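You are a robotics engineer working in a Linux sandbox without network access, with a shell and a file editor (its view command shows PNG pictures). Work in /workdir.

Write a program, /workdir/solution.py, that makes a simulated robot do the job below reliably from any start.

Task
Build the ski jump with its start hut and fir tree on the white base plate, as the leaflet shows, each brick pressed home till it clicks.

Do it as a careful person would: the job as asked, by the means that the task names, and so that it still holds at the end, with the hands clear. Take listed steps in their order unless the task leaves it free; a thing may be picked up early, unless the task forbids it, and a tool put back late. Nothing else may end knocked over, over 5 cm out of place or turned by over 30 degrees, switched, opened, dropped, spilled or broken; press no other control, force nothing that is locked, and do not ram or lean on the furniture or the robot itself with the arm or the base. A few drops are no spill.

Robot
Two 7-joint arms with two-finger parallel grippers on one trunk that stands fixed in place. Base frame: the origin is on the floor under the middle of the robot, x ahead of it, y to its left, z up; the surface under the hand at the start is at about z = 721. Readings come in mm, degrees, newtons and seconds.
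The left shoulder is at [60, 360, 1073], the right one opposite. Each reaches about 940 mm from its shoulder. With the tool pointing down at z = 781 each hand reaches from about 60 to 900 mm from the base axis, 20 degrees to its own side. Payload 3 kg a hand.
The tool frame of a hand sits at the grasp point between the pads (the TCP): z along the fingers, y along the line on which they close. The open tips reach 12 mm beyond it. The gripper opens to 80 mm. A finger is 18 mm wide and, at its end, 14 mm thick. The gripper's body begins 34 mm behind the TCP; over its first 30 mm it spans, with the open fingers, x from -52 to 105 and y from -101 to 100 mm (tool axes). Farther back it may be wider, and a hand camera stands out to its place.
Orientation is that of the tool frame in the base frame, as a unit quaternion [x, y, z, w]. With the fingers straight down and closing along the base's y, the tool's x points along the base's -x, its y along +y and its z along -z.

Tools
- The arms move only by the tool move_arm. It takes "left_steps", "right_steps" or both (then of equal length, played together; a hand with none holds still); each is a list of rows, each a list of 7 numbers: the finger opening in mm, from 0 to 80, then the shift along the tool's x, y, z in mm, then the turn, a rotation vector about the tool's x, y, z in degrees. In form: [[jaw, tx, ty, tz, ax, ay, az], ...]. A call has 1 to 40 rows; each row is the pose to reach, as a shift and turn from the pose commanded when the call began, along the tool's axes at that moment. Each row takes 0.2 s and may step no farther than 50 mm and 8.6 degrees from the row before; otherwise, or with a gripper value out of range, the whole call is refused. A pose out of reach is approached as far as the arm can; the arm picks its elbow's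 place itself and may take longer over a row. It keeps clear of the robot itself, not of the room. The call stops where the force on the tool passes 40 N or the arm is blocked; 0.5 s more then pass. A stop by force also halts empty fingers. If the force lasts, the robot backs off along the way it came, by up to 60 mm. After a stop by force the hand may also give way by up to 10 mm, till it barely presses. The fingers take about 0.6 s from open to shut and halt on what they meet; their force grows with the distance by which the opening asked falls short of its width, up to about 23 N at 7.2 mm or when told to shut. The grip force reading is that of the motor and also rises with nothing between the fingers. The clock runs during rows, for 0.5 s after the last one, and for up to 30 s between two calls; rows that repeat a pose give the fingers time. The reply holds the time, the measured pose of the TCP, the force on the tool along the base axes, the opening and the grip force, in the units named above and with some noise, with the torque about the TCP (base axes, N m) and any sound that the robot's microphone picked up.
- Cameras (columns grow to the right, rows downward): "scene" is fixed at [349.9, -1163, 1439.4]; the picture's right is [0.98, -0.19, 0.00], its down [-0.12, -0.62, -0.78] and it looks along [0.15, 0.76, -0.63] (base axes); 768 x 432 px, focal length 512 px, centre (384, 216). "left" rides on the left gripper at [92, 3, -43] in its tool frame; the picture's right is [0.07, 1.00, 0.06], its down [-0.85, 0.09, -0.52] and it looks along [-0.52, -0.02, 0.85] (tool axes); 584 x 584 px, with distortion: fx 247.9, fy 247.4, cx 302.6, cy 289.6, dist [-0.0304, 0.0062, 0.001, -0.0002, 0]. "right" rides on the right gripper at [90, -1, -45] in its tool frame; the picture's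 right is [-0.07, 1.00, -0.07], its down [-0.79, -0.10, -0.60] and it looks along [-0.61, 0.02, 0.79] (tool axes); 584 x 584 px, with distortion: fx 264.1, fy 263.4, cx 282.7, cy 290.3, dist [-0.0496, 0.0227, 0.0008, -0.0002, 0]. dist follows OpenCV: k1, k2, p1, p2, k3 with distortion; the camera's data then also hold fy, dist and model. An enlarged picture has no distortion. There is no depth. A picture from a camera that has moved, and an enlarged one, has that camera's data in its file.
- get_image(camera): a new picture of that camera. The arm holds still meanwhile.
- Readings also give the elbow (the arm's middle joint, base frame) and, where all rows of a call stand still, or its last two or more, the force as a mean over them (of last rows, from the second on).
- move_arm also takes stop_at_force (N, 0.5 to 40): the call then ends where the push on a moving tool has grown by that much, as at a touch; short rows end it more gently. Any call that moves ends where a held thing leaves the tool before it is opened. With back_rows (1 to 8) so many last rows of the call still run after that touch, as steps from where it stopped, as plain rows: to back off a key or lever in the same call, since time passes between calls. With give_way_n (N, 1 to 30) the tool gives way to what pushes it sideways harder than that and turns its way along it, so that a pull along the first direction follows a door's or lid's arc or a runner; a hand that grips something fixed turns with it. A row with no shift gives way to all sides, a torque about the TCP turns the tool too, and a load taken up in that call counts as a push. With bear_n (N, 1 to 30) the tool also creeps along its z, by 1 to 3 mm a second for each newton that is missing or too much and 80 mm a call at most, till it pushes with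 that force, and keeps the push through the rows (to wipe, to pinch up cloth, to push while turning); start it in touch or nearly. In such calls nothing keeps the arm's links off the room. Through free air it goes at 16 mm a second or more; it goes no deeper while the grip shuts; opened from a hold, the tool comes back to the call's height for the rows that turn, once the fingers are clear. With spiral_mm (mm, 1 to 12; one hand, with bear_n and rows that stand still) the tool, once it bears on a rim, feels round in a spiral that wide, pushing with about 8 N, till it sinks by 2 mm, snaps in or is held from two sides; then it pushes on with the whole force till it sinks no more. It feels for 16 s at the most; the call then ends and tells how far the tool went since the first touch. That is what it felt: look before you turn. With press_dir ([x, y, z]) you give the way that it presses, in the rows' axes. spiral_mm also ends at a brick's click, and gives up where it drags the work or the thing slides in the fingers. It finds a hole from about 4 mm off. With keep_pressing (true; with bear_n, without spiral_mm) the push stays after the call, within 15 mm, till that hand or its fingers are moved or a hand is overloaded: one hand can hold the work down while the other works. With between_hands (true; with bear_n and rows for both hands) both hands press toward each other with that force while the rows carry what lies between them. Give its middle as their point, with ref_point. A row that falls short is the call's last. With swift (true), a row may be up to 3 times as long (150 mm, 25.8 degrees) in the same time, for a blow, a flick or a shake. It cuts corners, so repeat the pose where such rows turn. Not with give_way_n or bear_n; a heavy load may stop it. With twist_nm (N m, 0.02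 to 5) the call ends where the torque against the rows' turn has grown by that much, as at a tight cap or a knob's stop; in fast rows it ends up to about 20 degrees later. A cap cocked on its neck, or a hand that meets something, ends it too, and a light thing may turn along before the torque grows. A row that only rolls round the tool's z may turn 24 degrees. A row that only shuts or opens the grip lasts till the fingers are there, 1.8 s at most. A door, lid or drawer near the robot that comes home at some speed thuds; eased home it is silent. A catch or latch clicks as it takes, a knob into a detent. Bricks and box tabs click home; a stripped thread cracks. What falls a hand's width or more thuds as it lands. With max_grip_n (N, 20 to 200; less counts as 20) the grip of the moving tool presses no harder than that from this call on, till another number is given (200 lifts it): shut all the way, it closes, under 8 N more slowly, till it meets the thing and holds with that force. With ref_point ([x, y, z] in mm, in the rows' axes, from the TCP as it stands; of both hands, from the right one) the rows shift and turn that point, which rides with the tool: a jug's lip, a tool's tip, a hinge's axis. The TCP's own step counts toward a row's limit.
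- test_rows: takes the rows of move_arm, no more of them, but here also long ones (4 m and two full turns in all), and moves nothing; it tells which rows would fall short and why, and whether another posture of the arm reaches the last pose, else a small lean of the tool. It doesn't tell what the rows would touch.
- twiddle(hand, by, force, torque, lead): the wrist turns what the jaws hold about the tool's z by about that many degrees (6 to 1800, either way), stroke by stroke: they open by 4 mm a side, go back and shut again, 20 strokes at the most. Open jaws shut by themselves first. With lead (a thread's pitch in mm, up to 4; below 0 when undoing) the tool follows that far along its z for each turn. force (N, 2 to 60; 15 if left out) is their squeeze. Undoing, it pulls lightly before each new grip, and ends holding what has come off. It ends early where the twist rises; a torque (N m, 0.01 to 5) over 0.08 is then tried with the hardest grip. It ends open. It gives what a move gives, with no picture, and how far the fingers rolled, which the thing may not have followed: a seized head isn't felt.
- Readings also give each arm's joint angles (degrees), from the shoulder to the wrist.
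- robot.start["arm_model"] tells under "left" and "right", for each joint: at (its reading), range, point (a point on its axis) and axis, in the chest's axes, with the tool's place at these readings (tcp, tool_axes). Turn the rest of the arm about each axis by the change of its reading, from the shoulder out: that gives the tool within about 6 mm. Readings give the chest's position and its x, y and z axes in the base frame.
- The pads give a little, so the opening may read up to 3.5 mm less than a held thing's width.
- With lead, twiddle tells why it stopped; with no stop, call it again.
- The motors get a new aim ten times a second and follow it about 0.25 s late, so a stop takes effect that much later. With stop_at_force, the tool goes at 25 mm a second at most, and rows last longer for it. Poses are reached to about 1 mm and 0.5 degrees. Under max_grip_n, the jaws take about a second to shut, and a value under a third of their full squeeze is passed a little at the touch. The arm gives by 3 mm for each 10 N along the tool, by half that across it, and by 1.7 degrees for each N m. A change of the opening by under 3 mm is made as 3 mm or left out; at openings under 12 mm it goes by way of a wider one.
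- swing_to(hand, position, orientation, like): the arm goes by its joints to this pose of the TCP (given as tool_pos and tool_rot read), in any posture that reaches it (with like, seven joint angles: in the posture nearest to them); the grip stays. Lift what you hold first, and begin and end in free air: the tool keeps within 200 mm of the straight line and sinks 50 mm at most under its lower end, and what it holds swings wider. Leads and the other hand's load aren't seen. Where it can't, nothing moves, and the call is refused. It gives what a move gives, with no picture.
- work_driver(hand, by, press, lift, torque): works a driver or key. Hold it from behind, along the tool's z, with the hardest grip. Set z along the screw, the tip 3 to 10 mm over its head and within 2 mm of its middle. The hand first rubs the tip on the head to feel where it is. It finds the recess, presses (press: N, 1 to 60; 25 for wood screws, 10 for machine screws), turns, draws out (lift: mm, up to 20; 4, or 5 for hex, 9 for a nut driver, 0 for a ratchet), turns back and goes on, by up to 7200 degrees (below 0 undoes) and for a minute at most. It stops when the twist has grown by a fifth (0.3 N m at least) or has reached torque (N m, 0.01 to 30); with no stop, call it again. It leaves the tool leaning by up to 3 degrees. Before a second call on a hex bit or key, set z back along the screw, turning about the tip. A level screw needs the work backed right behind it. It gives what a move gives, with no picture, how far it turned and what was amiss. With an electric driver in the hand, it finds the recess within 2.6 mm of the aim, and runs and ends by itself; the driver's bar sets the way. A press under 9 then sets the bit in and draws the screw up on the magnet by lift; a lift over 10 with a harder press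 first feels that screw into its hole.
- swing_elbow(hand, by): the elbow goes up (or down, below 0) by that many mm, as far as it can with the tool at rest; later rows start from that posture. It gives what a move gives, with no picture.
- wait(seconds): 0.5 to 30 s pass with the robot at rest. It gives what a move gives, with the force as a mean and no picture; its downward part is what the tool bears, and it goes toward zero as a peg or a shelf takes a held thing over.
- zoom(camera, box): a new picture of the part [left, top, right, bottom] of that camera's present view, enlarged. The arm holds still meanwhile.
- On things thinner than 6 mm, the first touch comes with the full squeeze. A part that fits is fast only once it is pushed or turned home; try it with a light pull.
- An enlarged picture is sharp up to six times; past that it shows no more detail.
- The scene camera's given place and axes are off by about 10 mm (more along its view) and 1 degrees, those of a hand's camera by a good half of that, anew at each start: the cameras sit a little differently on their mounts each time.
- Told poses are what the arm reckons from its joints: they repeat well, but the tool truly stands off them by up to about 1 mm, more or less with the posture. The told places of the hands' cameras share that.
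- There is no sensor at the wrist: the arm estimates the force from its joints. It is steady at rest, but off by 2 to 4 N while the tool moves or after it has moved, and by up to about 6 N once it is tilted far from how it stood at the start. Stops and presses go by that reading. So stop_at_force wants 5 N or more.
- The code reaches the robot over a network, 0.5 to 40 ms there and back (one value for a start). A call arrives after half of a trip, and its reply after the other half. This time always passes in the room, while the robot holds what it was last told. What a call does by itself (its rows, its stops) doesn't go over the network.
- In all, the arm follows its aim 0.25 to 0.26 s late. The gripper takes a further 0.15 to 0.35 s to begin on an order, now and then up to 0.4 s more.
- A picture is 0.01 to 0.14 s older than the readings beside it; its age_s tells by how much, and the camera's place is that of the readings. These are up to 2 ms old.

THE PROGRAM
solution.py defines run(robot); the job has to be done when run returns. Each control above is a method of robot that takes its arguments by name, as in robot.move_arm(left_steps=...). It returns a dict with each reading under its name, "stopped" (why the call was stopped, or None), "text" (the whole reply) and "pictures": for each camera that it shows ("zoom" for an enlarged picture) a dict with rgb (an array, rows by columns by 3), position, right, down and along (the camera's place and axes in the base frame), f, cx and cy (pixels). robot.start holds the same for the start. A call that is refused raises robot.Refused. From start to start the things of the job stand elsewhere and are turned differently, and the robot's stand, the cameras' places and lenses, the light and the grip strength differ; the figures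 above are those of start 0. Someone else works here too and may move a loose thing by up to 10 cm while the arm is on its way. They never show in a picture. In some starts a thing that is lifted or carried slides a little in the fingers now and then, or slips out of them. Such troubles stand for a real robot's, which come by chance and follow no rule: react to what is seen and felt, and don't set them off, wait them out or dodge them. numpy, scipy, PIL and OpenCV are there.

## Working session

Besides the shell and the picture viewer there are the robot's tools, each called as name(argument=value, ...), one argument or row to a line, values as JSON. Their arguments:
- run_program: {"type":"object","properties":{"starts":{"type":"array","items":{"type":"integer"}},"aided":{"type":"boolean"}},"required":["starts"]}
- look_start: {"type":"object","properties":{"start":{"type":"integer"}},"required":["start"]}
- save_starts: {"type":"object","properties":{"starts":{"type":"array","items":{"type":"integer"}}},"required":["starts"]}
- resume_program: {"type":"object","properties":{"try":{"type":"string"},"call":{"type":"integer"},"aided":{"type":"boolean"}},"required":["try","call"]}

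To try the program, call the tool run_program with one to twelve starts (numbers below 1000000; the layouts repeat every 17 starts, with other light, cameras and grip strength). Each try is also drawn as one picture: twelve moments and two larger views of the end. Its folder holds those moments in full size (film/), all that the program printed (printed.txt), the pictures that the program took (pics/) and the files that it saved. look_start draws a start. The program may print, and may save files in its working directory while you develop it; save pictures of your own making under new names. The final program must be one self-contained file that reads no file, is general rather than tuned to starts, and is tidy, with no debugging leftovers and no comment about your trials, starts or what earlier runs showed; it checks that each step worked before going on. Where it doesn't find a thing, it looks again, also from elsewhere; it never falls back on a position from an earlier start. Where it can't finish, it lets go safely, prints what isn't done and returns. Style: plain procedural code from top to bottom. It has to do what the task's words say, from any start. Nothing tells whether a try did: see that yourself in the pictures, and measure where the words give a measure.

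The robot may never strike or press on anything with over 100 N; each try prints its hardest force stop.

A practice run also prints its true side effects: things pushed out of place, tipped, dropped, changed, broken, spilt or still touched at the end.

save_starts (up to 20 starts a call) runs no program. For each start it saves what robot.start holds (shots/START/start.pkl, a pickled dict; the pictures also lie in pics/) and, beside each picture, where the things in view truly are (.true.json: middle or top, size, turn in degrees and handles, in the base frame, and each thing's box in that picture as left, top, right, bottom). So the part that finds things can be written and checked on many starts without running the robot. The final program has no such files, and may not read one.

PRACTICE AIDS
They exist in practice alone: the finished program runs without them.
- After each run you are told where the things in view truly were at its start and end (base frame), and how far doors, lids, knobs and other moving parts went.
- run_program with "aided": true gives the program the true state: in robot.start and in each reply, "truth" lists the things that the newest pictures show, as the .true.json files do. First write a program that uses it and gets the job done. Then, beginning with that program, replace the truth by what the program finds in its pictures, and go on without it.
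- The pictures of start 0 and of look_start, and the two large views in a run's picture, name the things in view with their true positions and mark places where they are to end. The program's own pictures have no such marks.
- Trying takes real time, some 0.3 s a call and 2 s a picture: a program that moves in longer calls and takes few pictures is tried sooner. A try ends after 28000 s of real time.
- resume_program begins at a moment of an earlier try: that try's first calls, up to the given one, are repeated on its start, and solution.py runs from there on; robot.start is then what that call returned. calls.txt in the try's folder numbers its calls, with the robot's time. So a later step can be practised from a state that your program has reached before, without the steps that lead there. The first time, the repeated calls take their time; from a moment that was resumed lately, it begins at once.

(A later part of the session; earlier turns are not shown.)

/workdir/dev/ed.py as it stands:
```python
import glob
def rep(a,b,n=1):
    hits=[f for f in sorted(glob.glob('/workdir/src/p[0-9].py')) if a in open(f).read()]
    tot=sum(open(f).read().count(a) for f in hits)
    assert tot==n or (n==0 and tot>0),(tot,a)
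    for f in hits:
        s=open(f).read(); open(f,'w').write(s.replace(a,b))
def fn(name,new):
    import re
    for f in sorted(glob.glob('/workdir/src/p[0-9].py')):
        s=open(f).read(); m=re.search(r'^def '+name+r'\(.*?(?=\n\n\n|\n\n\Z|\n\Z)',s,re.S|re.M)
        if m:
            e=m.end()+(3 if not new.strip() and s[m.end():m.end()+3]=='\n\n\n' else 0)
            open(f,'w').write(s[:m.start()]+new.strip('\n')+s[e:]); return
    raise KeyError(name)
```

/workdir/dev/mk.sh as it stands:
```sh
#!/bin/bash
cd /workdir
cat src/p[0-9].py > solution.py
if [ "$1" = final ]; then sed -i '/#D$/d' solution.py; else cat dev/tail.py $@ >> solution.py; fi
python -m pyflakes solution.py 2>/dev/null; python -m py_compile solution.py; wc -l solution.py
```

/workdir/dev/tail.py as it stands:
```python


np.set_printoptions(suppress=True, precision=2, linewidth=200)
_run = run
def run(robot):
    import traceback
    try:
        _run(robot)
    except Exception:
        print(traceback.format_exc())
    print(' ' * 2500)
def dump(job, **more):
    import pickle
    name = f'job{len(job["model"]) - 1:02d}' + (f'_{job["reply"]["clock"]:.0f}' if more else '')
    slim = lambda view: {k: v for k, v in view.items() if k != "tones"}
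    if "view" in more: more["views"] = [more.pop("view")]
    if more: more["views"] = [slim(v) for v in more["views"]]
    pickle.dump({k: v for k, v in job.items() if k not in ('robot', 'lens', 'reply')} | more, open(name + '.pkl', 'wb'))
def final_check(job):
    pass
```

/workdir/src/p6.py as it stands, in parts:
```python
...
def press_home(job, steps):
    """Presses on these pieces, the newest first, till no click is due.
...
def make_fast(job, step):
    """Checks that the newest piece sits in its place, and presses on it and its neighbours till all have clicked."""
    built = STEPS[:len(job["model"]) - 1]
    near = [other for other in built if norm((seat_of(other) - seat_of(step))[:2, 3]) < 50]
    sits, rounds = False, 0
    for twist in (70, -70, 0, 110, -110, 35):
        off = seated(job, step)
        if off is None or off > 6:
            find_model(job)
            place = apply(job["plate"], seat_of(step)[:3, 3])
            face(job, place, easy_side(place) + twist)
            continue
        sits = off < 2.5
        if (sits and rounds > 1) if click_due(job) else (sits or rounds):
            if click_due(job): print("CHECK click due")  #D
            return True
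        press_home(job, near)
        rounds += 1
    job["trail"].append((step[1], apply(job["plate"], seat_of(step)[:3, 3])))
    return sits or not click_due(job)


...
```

```bash
cd /workdir && cat > /tmp/e7.py <<'EOF'
exec(open('/workdir/dev/ed.py').read())
rep('''        press_home(job, near)
''','''        press_home(job, built if rounds else near)
''')
EOF
python /tmp/e7.py; dev/mk.sh; cp -r src bak/src_040; dev/lg 039_start127 0 | grep "take\|put\|STOP" | cut -c1-110; dev/lg 039_start122 6 | grep "take\|put\|STOP"| cut -c1-110; dev/lg 039_start120 8 | grep "take\|put\|STOP\|swung\|seen"| cut -c1-110
```

```text
1631 solution.py
 take round brick [ 856.15 -606.58 728.24 0. 0. 17.83] twist -10 cost 0.97 jaw 46 up [-0.45 0. -0.89]
 put down [ 586.03 -360.89 728.24 0. 0. 30. ] up 1.0 [-0.45 0. -0.89]
 take 2x4 brick [ 907.7 -592.66 728.24 0. 0. 116.39] twist 100 cost 3.36 jaw 55 up [ 0.57 0. -0.82]
 put down [ 741.89 -93.85 728.24 -0. -0. -150. ] up 1.0 [ 0.57 0. -0.82]
 put down [ 746.73 -92.84 728.24 -0. -0. -153.07] up 1.0 [ 0.57 0. -0.82]
 take 2x4 brick [ 746.73 -92.84 728.24 -0. -0. -153.07] twist -24 cost 0.31 jaw 55 up [ 0. 0. -1.]
 put down [ 718.6 -107.6 728.24 -0. -0. -90. ] up 1.0 [ 0. 0. -1.]
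 take 2x4 brick [ 718.6 -107.6 728.24 -0. -0. -90. ] twist 24 cost 1.58 jaw 46 up [ 0. 0. -1.]
 take tile [ 366.69 -102.21 718.62 0. 0. 118.75] twist 124 cost 2.61 jaw 46 up [ 0. 0. -1.]
 put down [ 466.89 -120.43 718.62 0. 0. 90.1 ] up 1.0 [ 0. 0. -1.]
 take tile [ 466.89 -120.43 718.62 0. 0. 90.1 ] twist 105 cost 2.56 jaw 46 up [ 0. 0. -1.]
 put down [ 466.49 -120.4 718.62 0. 0. 90.08] up 1.0 [ 0. 0. -1.]
 take tile [ 466.49 -120.4 718.62 0. 0. 90.08] twist -76 cost 2.79 jaw 46 up [ 0. 0. -1.]
 put down [ 467.14 -120.53 718.62 0. 0. 90.03] up 1.0 [ 0. 0. -1.]
 take tile [ 467.14 -120.53 718.62 0. 0. 90.03] twist 105 cost 3.56 jaw 46 up [ 0. 0. -1.]
 take 2x2 slope [ 846.69 -453.38 724.38 0. 0. 155.8 ] twist -62 cost -0.1 jaw 45 up [-0.21 0. -0.98]
 seen [-0.07 0.44 -0.15 0. 0. 0.13] 0.84 76 -25
 put down [ 739.27 -526.08 724.38 0. 0. 150. ] up 1.0 [-0.21 0. -0.98]
 take round brick [ 887.93 -578.65 724.38 0. 0. 87.08] twist -33 cost 1.45 jaw 46 up [-0.45 0. -0.89]
 seen [-0.43 -0.25 -0.09 0. 0. 1.26] 0.67 41 11
 put down [ 409.73 -102.56 724.38 0. 0. 150. ] up 1.0 [-0.45 0. -0.89]
 take 3x4 plate [ 926.02 -470.55 724.38 0. 0. 134.59] twist 127 cost 5.05 jaw 78 up [ 0.57 0. -0.82]
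 seen [-0.36 -1.23 0.3 0. 0. 0.09] 0.9 217 47
 STOP 364.8 stopped in row 13 (right hand): the force on the tool changed by as much as was asked; the command
 take 3x4 plate [ 927.15 -469.95 724.68 0. 0. 134.68] twist 127 cost 6.08 jaw 78 up [ 0.57 0. -0.82]
 take 3x4 plate [ 889.59 -524.6 724.38 0. 0. 132.45] twist 99 cost 1.97 jaw 61 up [ 0.42 0. -0.91]
 seen [-0.11 0.2 -0.05 0. 0. -0.02] 0.93 231 64
 put down [ 784.82 -467.75 724.38 0. 0. 120. ] up 1.0 [ 0.41 0. -0.91]
 take 3x4 plate [ 784.82 -467.75 724.38 0. 0. 120. ] twist 83 cost 1.68 jaw 62 up [ 0. 0. -1.]
 seen [ 0.02 -1.07 0.21 0. 0. -0.19] 0.91 227 69
```

```bash
cd /workdir && dev/lg 039_start122 6 | grep -v "unload\|seen" | cut -c1-100; grep -h "slack" runs/039*/printed.txt | awk '{print $2}' | awk '$1<1.5' | sort -n | tr '\n' ' '
```

```text
STEP ('blue', 'tile', 9.5, 2, 0, 90) 275.0
 take tile [ 366.69 -102.21 718.62 0. 0. 118.75] twist 124 cost 2.61 jaw 46 up [ 0. 0. -1.]
 down [-0.07 0.56 1.92 -0.36 0.02 0.25] [-0.2 1. 1.1]
 shut 31.1 21.1 [-0.2 1. 1.1]
 model [-0.18 -0.4 -0.26 0.01 0. 0.03] 0.79 182 859
 free [-0.19 1.11 -0.63 0.88 -1.1 -1. ] 0.89
 in hand [-0.01 -0.04 -0.03 0.15 -0.14 0.1 ] 0.8 1
 slack -3.3 side 0 twist 95 [0.4, 39.9, -1.7, 109.8, 2.1, 30.1, -141.4]
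 put down [ 466.89 -120.43 718.62 0. 0. 90.1 ] up 1.0 [ 0. 0. -1.]
 free [-0.32 0.75 -0.86 -3.6 -0.6 -0.52] 0.84
 in hand [-0.3 0.13 -0.06 -0.17 -0.06 0.02] 0.74 1
 take tile [ 466.89 -120.43 718.62 0. 0. 90.1 ] twist 105 cost 2.56 jaw 46 up [ 0. 0. -1.]
 down [ 0.23 0.32 1.44 -0.34 0.23 0.21] [0.3 0.7 0.8]
 shut 31.1 20.9 [0.3 0.8 0.8]
 model [-0.13 -0.03 -0.02 0.05 0. -0.06] 0.78 159 861
 free [-0.18 0.84 -0.53 1.05 -1.12 -0.98] 0.88
 in hand [-0.04 -0.04 -0.12 0.15 -0.11 0.08] 0.79 1
 slack -2.7 side 0 twist 95 [0.4, 39.9, -1.6, 109.8, 1.8, 30.2, -141.2]
 put down [ 466.49 -120.4 718.62 0. 0. 90.08] up 1.0 [ 0. 0. -1.]
 free [-0.27 1.19 -0.57 -0.79 -0.61 -0.47] 0.79
 in hand [-0.16 0.12 -0.04 -0.12 -0.11 0.06] 0.77 1
 take tile [ 466.49 -120.4 718.62 0. 0. 90.08] twist -76 cost 2.79 jaw 46 up [ 0. 0. -1.]
 down [-0.08 0.19 1.1 0.23 -0. 0.22] [ 0.2 -0.6 3. ]
 shut 31.1 21.4 [ 1. -0.9 2.7]
 model [ 0.12 0.01 0.03 -0.04 0.02 0.11] 0.78 167 869
 free [-0.27 0.5 -0.29 0.82 -0.38 -0.45] 0.89
 in hand [-0.11 -0.09 -0. 0.2 -0.05 0.03] 0.85 1
 slack -2.3 side 0 twist 95 [3.6, 40.0, -4.8, 109.6, 5.8, 30.7, -143.5]
 put down [ 467.14 -120.53 718.62 0. 0. 90.03] up 1.0 [ 0. 0. -1.]
 free [-0.47 -1.56 0.9 -1.88 -0.07 -0.15] 0.85
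 in hand [-0.09 0.13 -0.09 -0.1 -0.03 0.03] 0.82 1
 take tile [ 467.14 -120.53 718.62 0. 0. 90.03] twist 105 cost 3.56 jaw 46 up [ 0. 0. -1.]
 down [ 0.2 0.21 0.71 -0.23 -0. -0.12] [1. 0. 1.7]
 shut 31.1 20.7 [1.3 0.3 4.2]
 model [ 0.03 -0.02 0.05 0.06 0.02 -0.05] 0.76 159 866
 free [-0.19 0.53 -0.31 0.85 -0.77 -0.87] 0.88
 in hand [-0.03 -0.07 -0.02 0.19 -0.08 0.07] 0.85 1
 slack -2.1 side 0 twist 95 [2.7, 40.0, -4.0, 109.5, 4.6, 30.7, -143.2]
 steer [ 0.23 -0.36 5.62 -0.08 0.19 0.32] [ 1. -0.7 2.4]
 dab [ 0.13 -0.26 3.12 0.08 -0.36 -0.19] [-0.4 1.5 5.8] aim [-0.12 0.18]
 press -6.0 [ 0.53 -0.16 1.72 -0.14 -0.28 -0.3 ] [-4.1 0.2 14.7]
 model [ 0.05 -0.32 0.23 -0.01 0.03 -0.04] 0.75 193 1082
 seated [-0.02 0.78 1.25 -1.55 -0.45 -0.52] 0.85
 PRESS ('blue', 'tile') [ 54.26 -32. 27.78] False 1 377.4
 model [ 0.5 0.56 -0.39 -0.11 0.07 -0.04] 0.83 220 1237
 press -1.2 [ 1.11 -0.71 0.87 0.02 -0.15 -0.07] [-1.2 2.2 5.9]
 heard click 
 press -3.0 [ 0.61 -0.31 -0.43 0.02 -0.15 -0.07] [-0.5 2. 8.1]
 model [ 0.14 -0.09 0. -0.09 0.11 -0.05] 0.84 277 1330
 seated [ 0.04 -0.18 -0.39 -2.31 -0.03 -0.07] 0.95
-3.3 -2.8 -2.7 -2.3 -2.3 -2.1 -1.8 -1.7 -1.6 -1.5 -1.3 -1.3 -1.1 -0.9 -0.8 -0.6 0.1 1.0 1.3 
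```

```bash
cd /workdir && ls && wc -l src/*.py && cat dev/mk.sh && ls runs 2>/dev/null | tail -20
```

```text
__pycache__
bak
dev
pics
rect.py
runs
shots
solution.py
src
start0
truth.py
  224 src/p1.py
  254 src/p2.py
  216 src/p3.py
  328 src/p4.py
  326 src/p5.py
  263 src/p6.py
 1611 total
#!/bin/bash
cd /workdir
cat src/p[0-9].py > solution.py
if [ "$1" = final ]; then sed -i '/#D$/d' solution.py; else cat dev/tail.py $@ >> solution.py; fi
python -m pyflakes solution.py 2>/dev/null; python -m py_compile solution.py; wc -l solution.py
036_start102
036_start103
036_start105
036_start113
036_start115
036_start118
037_start103
038_start103
039_start120
039_start121
039_start122
039_start123
039_start124
039_start125
039_start126
039_start127
039_start128
039_start129
039_start130
039_start132
```

```bash
cd /workdir && cat src/p5.py
```

```text
# ---------------------------------------------------------------- taking a piece

def seat_of(step):
    """A step's piece as it is to sit, in the plate's frame."""
    _, _, i, j, plates, yaw = step
    return level(PITCH * (i - 6), PITCH * (j - 4), FLAT * (plates + 1), yaw)


def building_grips(job, step, spare):
    """The grips with which a piece can be set in: (cost, tool in the piece's frame, width)."""
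    shape, seat = SHAPES[step[1]], job["plate"] @ seat_of(step)
    height, grips = shape["size"][2], []
    tips = {"tile": [2.8], "slope": [6.9, 11.9]}.get(shape["form"], [1.4] if height < TALL else [8.4, 11.9])
    for side in (0, 90, 180, 270):
        width = shape["size"][0 if side % 180 else 1]
        if width < 20 or (shape["form"] == "slope" and side % 180):
            continue
        cam = raised(seat, 26) @ hand_pose([0, 0, TIP + tips[0]], side) @ job["mount"] @ job["fix"]
        seen = seen_edges(model_parts(job), cam[:3, 3])[:, :3]
        seen = seen[framed(job["lens"], pixels(dict(job["lens"], cam=cam), seen))]
        for tip in tips:
            for shift in (0, 4, -4):
                G = level(yaw=side) @ hand_pose([shift, 0, TIP + tip], 0)
                points = np.vstack([hand_points(job, width), hand_points(job, width + 8)])
                slack = STUD_H - tip + 0.5 if shape["form"] == "tile" else -1
                if clearance(points, seat @ G, obstacles(job, spare), 2) > -slack and strain_of(seat @ G) < 1:
                    cost = 1500 / (len(seen) + 1) + strain_of(seat @ G) + abs(shift) / 4 + (tip - tips[0]) / 4
                    grips.append((cost + width / 100, G, width))
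    return grips


def room_for(job, piece, T, width, span):
    """A safe opening for the hand at T round this piece, and a cost for how tight it is; None if there is none."""
    things = obstacles(job, piece)
    if clearance(hand_points(job, width), T, things, 1) > 0.5 and forearm_clear(T, things):
        for spare, margin, cost in ((14, 5, 0), (10, 2.5, 0.3), (6, 1.5, 0.8)):
            if span + spare <= 80 and clearance(hand_points(job, span + spare), T, things, margin) > margin / 2:
                return span + spare, cost
    return None


def direct_grasps(job, piece, at, grips):
    """Ways to take the piece, lying at the pose `at`, in one of the building grips."""
    grasps = []
    for turn in range(0, 360, SHAPES[piece["kind"]]["period"]):
        for cost, G, width in grips:
            T = at @ level(yaw=turn) @ G
            room = strain_of(T) < 1 and room_for(job, piece, T, width, width)
            if room:
                cost += room[1] + strain_of(T) + abs(twist_of(T) - 60) / 400
                grasps.append(dict(piece=piece, G=inv(at) @ T, held=inv(G), width=width, jaw=room[0], cost=cost))
    return grasps


def release_pose(job, held, most=90):
    """The hand's pose over a surface at z = 0 in which the held piece is let go most upright, and its cost."""
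    tilts = np.arange(-7 * most // 10, most)
    ups = np.c_[np.sin(np.radians(tilts)), 0 * tilts, -np.cos(np.radians(tilts))]
    foot = (shell(held, 0) @ ups.T).min(0)
    fall = np.maximum(foot + 1 - (hand_points(job, 40) @ ups.T).min(0), 0)
    lean = np.degrees(np.arccos(np.clip(ups @ held["T"][:3, 2], -1, 1)))
    size = SHAPES[held["kind"]]["size"]
    tipping = heading([size[abs(held["T"][1, :2]).argmin()], size[2]])
    falls_back = lean > (83 + tipping if tipping > 15 else 75)
    cost = lean / 57 + (lean > 0.6 * tipping) / 2 + fall / 10 + 10 * falls_back + abs(tilts) / 1000
    return hand_pose([0, 0, (fall - foot)[cost.argmin()]], 0, tilts[cost.argmin()]), cost.min()


def rough_grasps(job, piece):
    """Ways to get hold of a piece however it lies, also aslant and askew; first those that best stand it up."""
    shape, at, middle = SHAPES[piece["kind"]], piece["T"], middle_of(piece)
    if shape["form"] == "round" and abs(at[2, 2]) < 0.98:
        at = at @ level(yaw=heading(at[2]))
    points, hand, grasps = shell(piece, 0), hand_points(job, 40), []
    body = bodies(parts_of([piece]))
    for k, way in product(range(3), (1, -1)):
        across = way * at[:3, k]
        if abs(across[2]) > 0.5:
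            continue
        ahead = unit(np.cross(across, Z))
        frame = pose(middle, np.c_[ahead, across, np.cross(ahead, across)])
        length, width, _ = np.ptp(apply(inv(frame), points), axis=0)
        end = max(length / 2 - 9, 5)
        for tilt, shift, rise in product(TILTS, (0, end, -end), (1.5, 4, 7, 10, 14, 20, 27, 35)):
            T = frame @ hand_pose([shift, 0, 0], 0, tilt) @ level(z=-8)
            tip = apply(T, lattice([-9, 9], [0], [TIP]))[:, 2].min()
            T[:3, 3] += frame[:3, 2] * (max(points[:, 2].min(), job["table"]) + rise - tip) / frame[2, 2]
            pads = [lattice([-8, -4, 0, 4, 8], [y], np.linspace(-4, 11, 6)) for y in (width / 2 - 1, 1 - width / 2)]
            touch = min((depth_in(apply(T, pad), body) > 0).mean() for pad in pads)
            held = dict(piece, T=inv(T) @ piece["T"])
            if touch < 0.09 or apply(T, hand)[:, 2].min() < job["table"] + 1 or shell(held, 0)[:, 2].min() < -30:
                continue
            cost = 4 * release_pose(job, held)[1] + abs(tilt) / 40 + abs(shift) / 30 + width / 100 - touch
            cost += shape["form"] == "slope" and k != 1
            for skew in (0, 15, -15, 30, -30):
                turned = frame @ level(shift, yaw=skew) @ level(-shift) @ inv(frame) @ T
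                slant = np.tan(np.radians(abs(skew)))
                span = width * np.hypot(1, slant) + 30 * slant
                if strain_of(turned) < 1 and not (skew and abs(shift) + slant * width / 2 > length / 2 - 4):
                    grasps.append(dict(piece=piece, G=inv(piece["T"]) @ turned, held=held["T"], width=width, jaw=span,
                                       cost=cost + strain_of(turned) + abs(skew) / 15))
    rooms = ((grasp, room_for(job, piece, piece["T"] @ grasp["G"], grasp["width"], grasp["jaw"]))
             for grasp in cheapest(grasps))
    return list(islice((dict(grasp, jaw=room[0], cost=grasp["cost"] + room[1]) for grasp, room in rooms if room), 60))


def cheapest(grasps):
    return sorted(grasps, key=lambda grasp: grasp["cost"])


def best_grasp(job, grasps):
    """The cheapest grasp that the arm can reach; each earlier try at much the same one counts against it."""
    for grasp in grasps:
        grasp["T"] = grasp["piece"]["T"] @ grasp["G"]
        grasp["cost"] += sum(norm(vec(inv(T) @ grasp["T"])) < 14 for T in job["tried"])
    for _ in range(2):
        best = next((grasp for grasp in cheapest(grasps)[:40] if can_reach(job, grasp["T"])), None)
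        if best or not grasps or not right_elbow(job, 15):
            return best
    return None


def let_go(job, aim, lift=0):
    """Takes the load off the hand, back to the line of that aim, opens it a little and lifts it off."""
    job["held"] = None
    move(job, [raised(aim, miss_of(job, aim)[2] + lift)])
    print("   unload", job["force"])  #D
    move(job, [job["aim"]], job["reply"]["right_opening"] + 9, hold=1)
    move(job, [raised(job["aim"], 40)], stride=15)


def look_closely(job, piece):
    """Measures the piece under the hand anew, unless it is hidden; False if it is gone or lies on another face."""
    kind, before = piece["kind"], piece["T"]
    view = look(job, middle_of(piece) + 75 * circle(8))
    scan(job, view, before[:3, 3], 75)
    if not any(other is piece for other in job["loose"]):
        return False
    free = ANY if piece["fallen"] else (0, 1, 2, 5)
    at, score, shown = fit([view], alone(kind), piece["T"], free, screens=obstacles(job, piece), trust=0.7)
    if shown < 40:
        print("   hidden", shown)  #D
        return True
    overturned = at @ motion([0, 0, SHAPES[kind]["size"][2], 180, 0, 0])
    weight, doubt = (evidence([view], kind, T, obstacles(job, piece))[1] for T in (at, overturned))
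    print("   seen", vec(inv(before) @ at), round(score, 2), round(weight), round(doubt))  #D
    if score > 0.45 if piece["fallen"] else score > 0.55 and weight > doubt:
        piece["T"] = at
        return True
    forget(job, piece)
    if score > 0.45:
        gaps = {part: colour_gap(np.mean(piece["tints"]), hue) for part, hue in job["hues"].items() if part[1] == kind}
        examine(job, middle_of(piece), min(gaps, key=gaps.get))
    return False


def take(job, grasp):
    """Grips the piece and lifts it; False if it has moved or isn't held."""
    piece, before = grasp["piece"], grasp["piece"]["T"]
    T, points = grasp["T"], hand_points(job, grasp["jaw"])
    job["tried"].append(T)
    up = unit(Z - T[2, 1] * T[:3, 1])
    back = max(job["table"] + 56, shell(piece, 0)[:, 2].max() + 13) - apply(T, TIP * Z)[2] + 9 * abs(T[2, 0])
    print("  take", piece["kind"], vec(before), "twist", round(twist_of(T)), "cost", round(grasp["cost"], 2), "jaw", round(grasp["jaw"]), "up", T[2, :3])  #D
    if not travel(job, level(*up * back) @ T, grasp["jaw"]) or not look_closely(job, piece):
        return False
    T = piece["T"] @ grasp["G"]
    if norm(vec(inv(before) @ piece["T"])) > 8 or clearance(points, T, obstacles(job, piece), 0.5) < 0:
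        return False
    way = [level(*up * height) @ T for height in (back - 4, 3, 1, 0)]
    if not move(job, way, stride=5, hold=1, stop_at_force=8):
        move(job, way[:1])
        return False
    print("   down", vec(inv(T) @ job["tool"]), job["force"])  #D
    shut = move(job, [T], 0, hold=1)
    print("   shut", job["reply"]["right_opening"], job["reply"]["right_grasp_force"], job["force"])  #D
    forget(job, piece)
    if not shut or abs(job["reply"]["right_opening"] - grasp["width"]) > 5:
        move(job, [job["aim"]], grasp["jaw"], hold=1)
        move(job, way[:1], stride=15)
        return False
    short = vec(inv(job["tool"]) @ T)
    job["held"] = dict(piece, T=level(short[0], 0, short[2]) @ grasp["held"], width=grasp["width"])
    return move(job, [level(*up * 8) @ T, way[0]], stride=25)


def find_in_hand(job):
    """Measures how the piece lies in the fingers; False if it isn't seen there."""
    held, fits = job["held"], []
    view = look(job, apply(job["tool"], np.vstack([shell(held, 7) + rise * Z for rise in (-5, 5)])), margin=-0.5)
    last, parts = view["tool"] @ held["T"], alone(held["kind"])
    guesses = [raised(last, -slide) for slide in (0, 5, 10, 15, 20, -4)]
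    guesses += [view["tool"] @ motion([x, 0, z, 0, turn, 0]) @ held["T"]
                for x, z, turn in ((5, 0, 0), (-5, 0, 0), (0, 7, 0), (0, 2, 12), (0, 2, -12))]
    for guess in guesses:
        fits.append(fit([view], parts, fit([view], parts, guess, ANY, (3, 2, 1.2, 0.8))[0], ANY, (0.8, 0.5, 0.4)))
        if fits[-1][1] > 0.65:
            break
    T, score, _ = best_of(fits)
    if held["kind"] == "tile" and apart(T, last) < 3.5:
        print("   free", vec(inv(last) @ T), round(score, 2))  #D
        T, score, _ = fit([view], parts, last, ANY, (2, 1.2, 0.8, 0.5, 0.4), trust=1)
    print("   in hand", vec(inv(last) @ T), round(score, 2), len(fits))  #D
    if score > 0.4:
        held["T"] = inv(view["tool"]) @ T
    return score > 0.4


def free_spots(job, piece, near, shunned=()):
    """Open places for the piece, among the things that were seen on the table; the best first."""
    spots = square(np.r_[job["plate"][:2, 3], job["table"]], 500, 15).reshape(-1, 3)
    spots = spots[abs(norm(spots[:, :2] - SHOULDER[:2], axis=1) - 550) < 190]
    inside = np.array([cv2.pointPolygonTest(job["ground"], (spot[0], spot[1]), True) for spot in spots])
    spots, inside = spots[inside > 15], inside[inside > 15]
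    room = sum(skyline(spots, obstacles(job), margin) < 0 for margin in range(20, 75, 5))
    merit, best = room + np.minimum(inside, 50) / 50 - norm(spots - near, axis=1) / 150, []
    if piece["fallen"]:
        merit += sum(skyline(spots, fixtures(job), margin) < 0 for margin in range(60, 180, 15))
    merit -= sum(30 * (norm((spots - place)[:, :2], axis=1) < 190) for place in shunned)
    for k in np.argsort(-merit):
        if room[k] and len(best) < 30 and all(norm(spots[k] - other) > 35 for other in best):
            best.append(spots[k])
    return best


def way_to_put(job, spots, release, points, grips):
    """Where the hand can take that pose, if possible so that the piece can then be had in one of the grips."""
    held, best = job["held"], None
    for spot in spots:
        choices = [best] if best else []
        for yaw in range(0, 360, 30):
            T = level(*spot, yaw) @ release
            at = level(*(T @ held["T"])[:2, 3], spot[2], heading((T @ held["T"])[:, 0]))
            if strain_of(T) < 0.8 and clearance(points, T, obstacles(job), 6) > 3:
                cost = min([grasp["cost"] for grasp in direct_grasps(job, held, at, grips)] + [9])
                cost += 10 * max(0, unit(SHOULDER - spot)[:2] @ T[:2, 2]) + 8 * (not forearm_clear(T, obstacles(job)))
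                choices.append(dict(T=T, at=at, cost=cost + abs(twist_of(T) - twist_of(job["tool"])) / 500))
        best = next((way for way in cheapest(choices) if way is best or can_reach(job, way["T"])), None)
        if best and best["cost"] < min([grip[0] for grip in grips] + [9]) + 1:
            break
    return best


def put_down(job, grips=(), shunned=()):
    """Sets the held piece on an open place, as upright as there is room for."""
    held = job["held"]
    for _ in range(3):
        points, planned = hand_points(job, job["reply"]["right_opening"] + 10, held), held["T"]
        spots = free_spots(job, held, job["tool"][:3, 3], shunned)[:10]
        ways = (way_to_put(job, spots, release_pose(job, held, most)[0], points, grips) for most in (90, 52, 44, 30, 5))
        best = next(filter(None, ways), None)
        if not best or not travel(job, raised(best["T"], 52)):
            print("   no put down", bool(best))  #D
            return
        T, at = best["T"], best["at"]
        print("  put down", vec(at), "up", (T @ held["T"])[2, 2].round(2), T[2, :3])  #D
        find_in_hand(job)
        view = look(job, at[:3, 3] + 75 * circle(8))
        view["screens"].append((SHAPES[held["kind"]], view["tool"] @ held["T"]))
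        scan(job, view, at[:3, 3], 60)
        if apart(planned, held["T"]) < 5 and clearance(points, T, obstacles(job), 3) > 0:
            move(job, [raised(T, height) for height in (8, 6, 4, 2.5, 1.5, 0.5)], stride=5, stop_at_force=6)
            if job["held"]:
                let_go(job, job["aim"])
                job["trail"].append((held["kind"], at[:3, 3]))
                if (T @ held["T"])[2, 2] > 0.96:
                    job["loose"].append(dict(held, T=at, fallen=False))
            return


def way_to_drag(job, piece):
    """A pose of the shut fingers on the piece's top, and the stages of a free way toward an open place; or None."""
    body, hand, others = shell(piece, 0), hand_points(job, 0), obstacles(job, piece)
    top = np.r_[middle_of(piece)[:2], body[:, 2].max()]
    inward = unit((SHOULDER - top) * [1, 1, 0]) * max(0, SHAPES[piece["kind"]]["size"][1] / 2 - np.ptp(body[:, 2]) - 3)
    touches = [hand_pose(top + inward, side, tilt) @ level(9 * np.sign(tilt), 0, -TIP)
               for tilt in TILTS for side in range(0, 360, 15)]
    touches = sorted((T for T in touches if strain_of(T) < 1), key=strain_of)
    for spot in free_spots(job, piece, top):
        stages = [level(*far * unit(spot[:2] - top[:2])) for far in range(0, 51, 10)]
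        if skyline(np.vstack([apply(stage, body) for stage in stages[1:]]), others, 2).max() < 0:
            for T in touches:
                way = [stage @ T for stage in stages]
                if all(clearance(hand, at, others, 3) > 8 and forearm_clear(at, others) for at in way):
                    if can_reach(job, T):
                        return T, stages
    return None


def drag(job, piece, T, stages):
    """Draws the piece over the table, with the shut fingers resting on it."""
    print("  drag", piece["kind"], T[:3, 3], stages[-1][:2, 3], round(twist_of(T)), T[2, :3], round(strain_of(T), 2))  #D
    if travel(job, raised(T, 45), 80) and look_closely(job, piece):
        move(job, [job["aim"]], 0)
        move(job, [raised(T, 5), raised(T, -7)], stride=3, stop_at_force=6)
        move(job, [stage @ raised(job["tool"], -1.5) for stage in stages], stride=5)
        piece["T"] = level(*miss_of(job, T)[:2]) @ piece["T"]
        move(job, [raised(job["aim"], 45)], stride=15)
        move(job, [job["aim"]], 80)
        look_closely(job, piece)


def fetch(job, step):
    """Gets the step's piece into the hand in a building grip, or does one thing that leads there."""
    pieces = matches(job, *step[:2])
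    pieces = [piece for piece in pieces if piece["fallen"]] or pieces
    grips = building_grips(job, step, pieces[0] if pieces[0]["fallen"] else None)
    grasp = best_grasp(job, [grasp for piece in pieces if piece["T"][2, 2] > 0.995
                             for grasp in direct_grasps(job, piece, piece["T"], grips)])
    if grasp:
        return take(job, grasp)
    crowded = pieces[0]["T"] if grips else job["plate"] @ seat_of(step)
    for piece in sorted(job["loose"], key=lambda other: norm((other["T"] - crowded)[:2, 3])):
        grasp = norm((piece["T"] - crowded)[:2, 3]) < 160 and best_grasp(job, rough_grasps(job, piece))
        if grasp:
            if take(job, grasp):
                wanted = piece is pieces[0] and grips
                put_down(job, grips if wanted else (), () if wanted else [crowded[:3, 3]])
            break
        way = piece is pieces[0] and grips and way_to_drag(job, piece)
        if way:
            drag(job, piece, *way)
            break
    return False
```

```bash
cd /workdir && cat src/p6.py
```

```text
# ---------------------------------------------------------------- setting a piece in

def plate_outline(job):
    return apply(job["plate"], lattice([-100, 0, 100], [-68, 0, 68], [10]))


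def stud_count(shape):
    """How many studs a piece covers."""
    return round(np.prod(shape["size"][:2]) / PITCH ** 2)


def engage(job, target, clear):
    """Dabs the held piece down from that height till it sinks onto its studs instead of resting on their tops."""
    held = job["held"]
    aim = T = target @ inv(held["T"])
    for limit in (3.6, 3.6, 5.2):
        aim = nudged(aim, -0.5 * miss_of(job, T) * [1, 1, 0, 1, 1, 1])
        move(job, [raised(aim, height) for height in (clear, clear, 4.5, 3.5, 2.2, 0.8)])
        print("    dab", miss_of(job, T), job["force"], "aim", aim[:2, 3] - T[:2, 3])  #D
        if job["held"] and miss_of(job, T)[2] < limit:
            return True
        if not job["held"] or not find_in_hand(job):
            return False
        if apart(target, T @ held["T"]) > 1.3:
            off = miss_of(job, target @ inv(held["T"]))
            return norm(off[:2]) < 1.5 and off[2] < 3.6
    return False


def click_due(job):
    return job["clicks"] < job["goal"]


def press(job, T, rest, most):
    """Pushes down toward T, free of side load, till all has clicked or the force is that much over the rest."""
    most = min(most, 35 - rest[2])
    while miss_of(job, T)[2] > (-1.5 if click_due(job) else 2) and not job["reply"]["stopped"]:
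        load = job["force"] - rest
        if load[2] > most - 1 or job["aim"][2, 3] < T[2, 3] - 13:
            break
        move(job, [level(*load[:2] / 8, -min(1.8, (most + 1 - load[2]) / 3)) @ job["aim"]])
        print("    press", round(job["aim"][2, 3] - T[2, 3], 1), miss_of(job, T), job["force"] - rest)  #D


def set_in(job, step):
    """Brings the held piece over its studs and presses it on. Tells whether it was left there."""
    shape, held, seat = SHAPES[step[1]], job["held"], seat_of(step)
    gripped, clear = held["T"], 5.4 + seat[2, 3] / 150
    around = apply(seat, circle(4) * (shape["size"] / 2 + 3))
    beside = skyline(around, job["model"], 0) > seat[2, 3] + STUD_H + 1
    away = -2 * beside @ circle(4)
    for offset in [0 * X, 0 * X, 0 * X, *(0.7 * circle(4))]:
        hover = raised(job["plate"] @ seat @ inv(held["T"]), 28)
        near = norm(miss_of(job, hover)[:2]) < 5
        if not (move(job, [hover], stride=12, hold=2) if near else travel(job, hover)):
            return False
        view = look(job, np.vstack([plate_outline(job), apply(job["plate"], around)]))
        plate = locate_model(job, view, [(shape, view["tool"] @ held["T"])])
        if plate is None:
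            if find_model(job) and job["held"]:
                continue
            return False
        if not find_in_hand(job):
            return False
        target = plate @ level(*offset) @ seat
        T = target @ inv(held["T"])
        slack = clearance(hand_points(job, job["reply"]["right_opening"] + 2), T, model_parts(job), 0)
        print("   slack", round(slack, 1), "side", round(wrap(side_of(inv(plate) @ T))), "twist", round(twist_of(T)), job["reply"]["right_joint angles"])  #D
        if slack < -2.2 or T[2, 2] > -0.96 or apart(gripped, held["T"]) > 12:
            return False
        shifts = away + 26 * Z, away + 7 * Z, away + clear * Z, away + clear * Z, clear * Z
        way = [target @ level(*shift) @ inv(held["T"]) for shift in shifts]
        arrived = move(job, way, stride=5, hold=2, stop_at_force=9)
        print("    steer", miss_of(job, T), job["force"])  #D
        rest = job["force"]
        if arrived and engage(job, target, clear):
            T, aim = target @ inv(held["T"]), job["aim"]
            job["goal"] = max(job["goal"], job["clicks"] + (miss_of(job, T)[2] > 2))
            # A wide piece is only started here, and pressed home in its middle afterwards.
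            most = 4 + 5 * stud_count(shape) if held["width"] < 60 else 7
            press(job, T, rest, min(most, job["reply"]["right_grasp_force"] + 1))
            if miss_of(job, T)[2] < (3.6 if stud_count(shape) > 2 else 2.5) or not click_due(job):
                let_go(job, aim, max(0, 1 - slack - miss_of(job, T)[2]))
                return True
        if not job["held"] or not move(job, [job["tool"], raised(job["tool"], 3)]):
            return False
    return False


def pressing_spots(step):
    """Where the shut fingers can press on a step's piece: for each spot, their poses in the plate's frame."""
    shape, seat = SHAPES[step[1]], seat_of(step)
    if shape["form"] == "tile":
        return [[seat @ hand_pose(FLAT * Z, side, 30) @ level(9, 0, -TIP) for side in (90, 270)]]
    on_studs = [seat @ hand_pose(shape["studs"].mean(0), side) @ level(shift, 0, -TIP)
                for shift in (0, 3, -3) for side in (0, 90, 180, 270)]
    if shape["form"] != "slope":
        return [on_studs]
    middle = skyline(np.zeros((1, 3)), alone(step[1]), 0)[0] * Z
    return [[seat @ hand_pose(middle + [8.2, 0, TIP], side) for side in (0, 180)], on_studs]


def pressing_pose(job, step, spot):
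    """The handiest free pose of the spot, on top of whatever is built over it; None if there is none."""
    hand, choices = hand_points(job, 0), []
    others = [part for part in obstacles(job) if apart(part[1], job["plate"] @ seat_of(step)) > 1]
    for G in spot:
        tips = apply(job["plate"] @ G, hand[hand[:, 2] > TIP - 1])
        covers = skyline(tips, others, 1.5) - tips[:, 2]
        lift = max(0, covers.max())
        T = job["plate"] @ raised(G, lift)
        steady = lift == 0 or np.mean(covers > lift - STUD_H - 1) > 0.45
        if steady and strain_of(T) < 1 and clearance(hand, T, others, 1.5) > -0.1 and forearm_clear(T, others):
            cost = lift + norm((G - spot[0])[:3, 3]) + abs(twist_of(T) - twist_of(job["tool"])) / 90
            choices.append(dict(G=raised(G, lift), cost=cost))
    return cheapest(choices)[0]["G"] if choices else None


def press_on(job, G, most):
    """Presses with the shut fingers at this pose in the plate's frame, once the model is seen under them."""
    for _ in range(3):
        expected = job["plate"] @ G
        if not travel(job, raised(expected, 25), 0):
            return
        if locate_model(job, look(job, np.vstack([plate_outline(job), expected[:3, 3]]))) is None:
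            find_model(job)
        elif apart(expected, job["plate"] @ G) < 4:
            T = job["plate"] @ G
            move(job, [raised(T, 22), raised(T, 6)], stride=5, hold=1, stop_at_force=8)
            press(job, T, job["force"], most)
            move(job, [raised(T, miss_of(job, T)[2] + lift) for lift in (0, 25)], stride=10)
            return


def press_home(job, steps):
    """Presses on these pieces, the newest first, till no click is due.

    Spots on an overhang come last and get less force, as a press there can lever the deck off its studs.
    """
    footing, pressed = [part for part in job["model"] if part[1][2, 3] == FLAT], []
    spots = [(skyline(spot[0][None, :3, 3], footing, 0)[0] < 0, step, spot)
             for step in reversed(steps) for spot in pressing_spots(step)]
    for overhangs, step, spot in sorted(spots, key=lambda entry: entry[0]):
        G, studs = pressing_pose(job, step, spot), stud_count(SHAPES[step[1]])
        if G is not None and all(norm(G[:3, 3] - place) > 6 for place in pressed):
            pressed.append(G[:3, 3])
            print("   PRESS", step[:2], G[:3, 3], overhangs, job["goal"] - job["clicks"], job["reply"]["clock"])  #D
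            press_on(job, G, 8 + 3 * studs if overhangs else min(10 + 5 * studs, 34))
            if not click_due(job):
                break
    if clearance(hand_points(job, 60), job["aim"], obstacles(job), 3) > 3:
        move(job, [job["aim"]], 60, hold=1)


def seated(job, step):
    """How far the worst corner of the newest piece stands off its seat; None if it isn't seen there."""
    seat = seat_of(step)
    corners = lattice([-0.5, 0.5], [-0.5, 0.5], [0, 1]) * SHAPES[step[1]]["size"]
    view = look(job, np.vstack([plate_outline(job), apply(job["plate"] @ seat, 1.3 * corners)]))
    plate = locate_model(job, view)
    if plate is None:
        return None
    T, score, _ = best_of(fit([view], alone(step[1]), plate @ raised(seat, rise), ANY, (1.5, 1, 0.6, 0.5),
                              model_parts(job)[:-1]) for rise in (0.3, 3))
    print("   seated", vec(inv(plate @ seat) @ T), round(score, 2))  #D
    return abs(apply(inv(plate @ seat) @ T, corners) - corners).max() if score > 0.4 else None


def make_fast(job, step):
    """Checks that the newest piece sits in its place, and presses on it and its neighbours till all have clicked."""
    built = STEPS[:len(job["model"]) - 1]
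    near = [other for other in built if norm((seat_of(other) - seat_of(step))[:2, 3]) < 50]
    sits, rounds = False, 0
    for twist in (70, -70, 0, 110, -110, 35):
        off = seated(job, step)
        if off is None or off > 6:
            find_model(job)
            place = apply(job["plate"], seat_of(step)[:3, 3])
            face(job, place, easy_side(place) + twist)
            continue
        sits = off < 2.5
        if (sits and rounds > 1) if click_due(job) else (sits or rounds):
            if click_due(job): print("CHECK click due")  #D
            return True
        press_home(job, built if rounds else near)
        rounds += 1
    job["trail"].append((step[1], apply(job["plate"], seat_of(step)[:3, 3])))
    return sits or not click_due(job)


def build_step(job, step):
    """Finds the step's piece and builds it in, starting over where something goes wrong."""
    job.update(tried=[], goal=job["clicks"] + 1)
    for _ in range(24):
        if job["held"]:
            put_down(job)
            continue
        if missing(job, [step[1]]):
            find_model(job)
            search(job, [step[1]], 16)
        if not matches(job, *step[:2]):
            return False
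        right_elbow(job, 55)
        if fetch(job, step) and set_in(job, step):
            job["model"].append((SHAPES[step[1]], seat_of(step)))
            if make_fast(job, step):
                return True
            job["model"].pop()
    return False


def build(job):
    left = measured(job["reply"], "left")
    park = [raised(left, max(0, SHOULDER[2] - left[2, 3])), hand_pose([400, -SHOULDER[1], SHOULDER[2]], 180)]
    job["robot"].move_arm(left_steps=rows_for(left, park, 80, 45))

    if not any(find_plate(job) and find_leaflet(job) and calibrate(job) and find_leaflet(job) for _ in range(3)):
        print("The base plate or the leaflet wasn't found.")
        return
    search(job, KINDS, 24)
    print("missing", missing(job, KINDS), len(job["loose"]), job["reply"]["clock"])  #D
    learn_hues(job)
    seen = [piece["T"][:3, 3] for piece in job["loose"]] + [*plate_outline(job), job["easel"][0][1][:3, 3]]
    job["ground"] = cv2.convexHull(np.float32(seen)[:, :2].copy())

    for step in STEPS:
        print("STEP", step, job["reply"]["clock"]); dump(job)  #D
        if not build_step(job, step):
            return
    job["goal"] = len(STEPS)
    for _ in range(2):
        if click_due(job):
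            print("CHECK final round", job["clicks"])  #D
            press_home(job, STEPS)
    final_check(job)  #D


def run(robot):
    start = robot.start
    job = dict(robot=robot, reply=start, tool=measured(start), aim=measured(start), jaw=80, held=None,
               clicks=0, goal=0, lens=start["pictures"]["right"], fix=np.eye(4), table=ROUGH_TABLE,
               model=[], easel=[], loose=[], trail=[], tried=[])
    job["mount"] = inv(job["tool"]) @ told_camera(job["lens"])
    job["hues"] = {step[:2]: HUES.get(step[0]) for step in STEPS}
    try:
        build(job)
    except robot.Refused as refusal:
        print("A call was refused:", refusal)

    if job["held"]:
        put_down(job)
    if job["held"]:
        move(job, [raised(job["tool"], job["table"] - job["tool"][2, 3])], stride=5, stop_at_force=6)
        let_go(job, job["aim"])
    move(job, [raised(job["tool"], max(0, job["table"] + 300 - job["tool"][2, 3]))], hold=2)
    if parts_left(job):
        print("Not built in:", ", ".join(" ".join(part) for part in parts_left(job)))
    elif click_due(job):
        print("All pieces are in place, but not every one was heard to click home.")
    else:
        print("The ski jump, the start hut and the fir tree are built.")
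    print("CHECK clicks", job["clicks"])  #D
```

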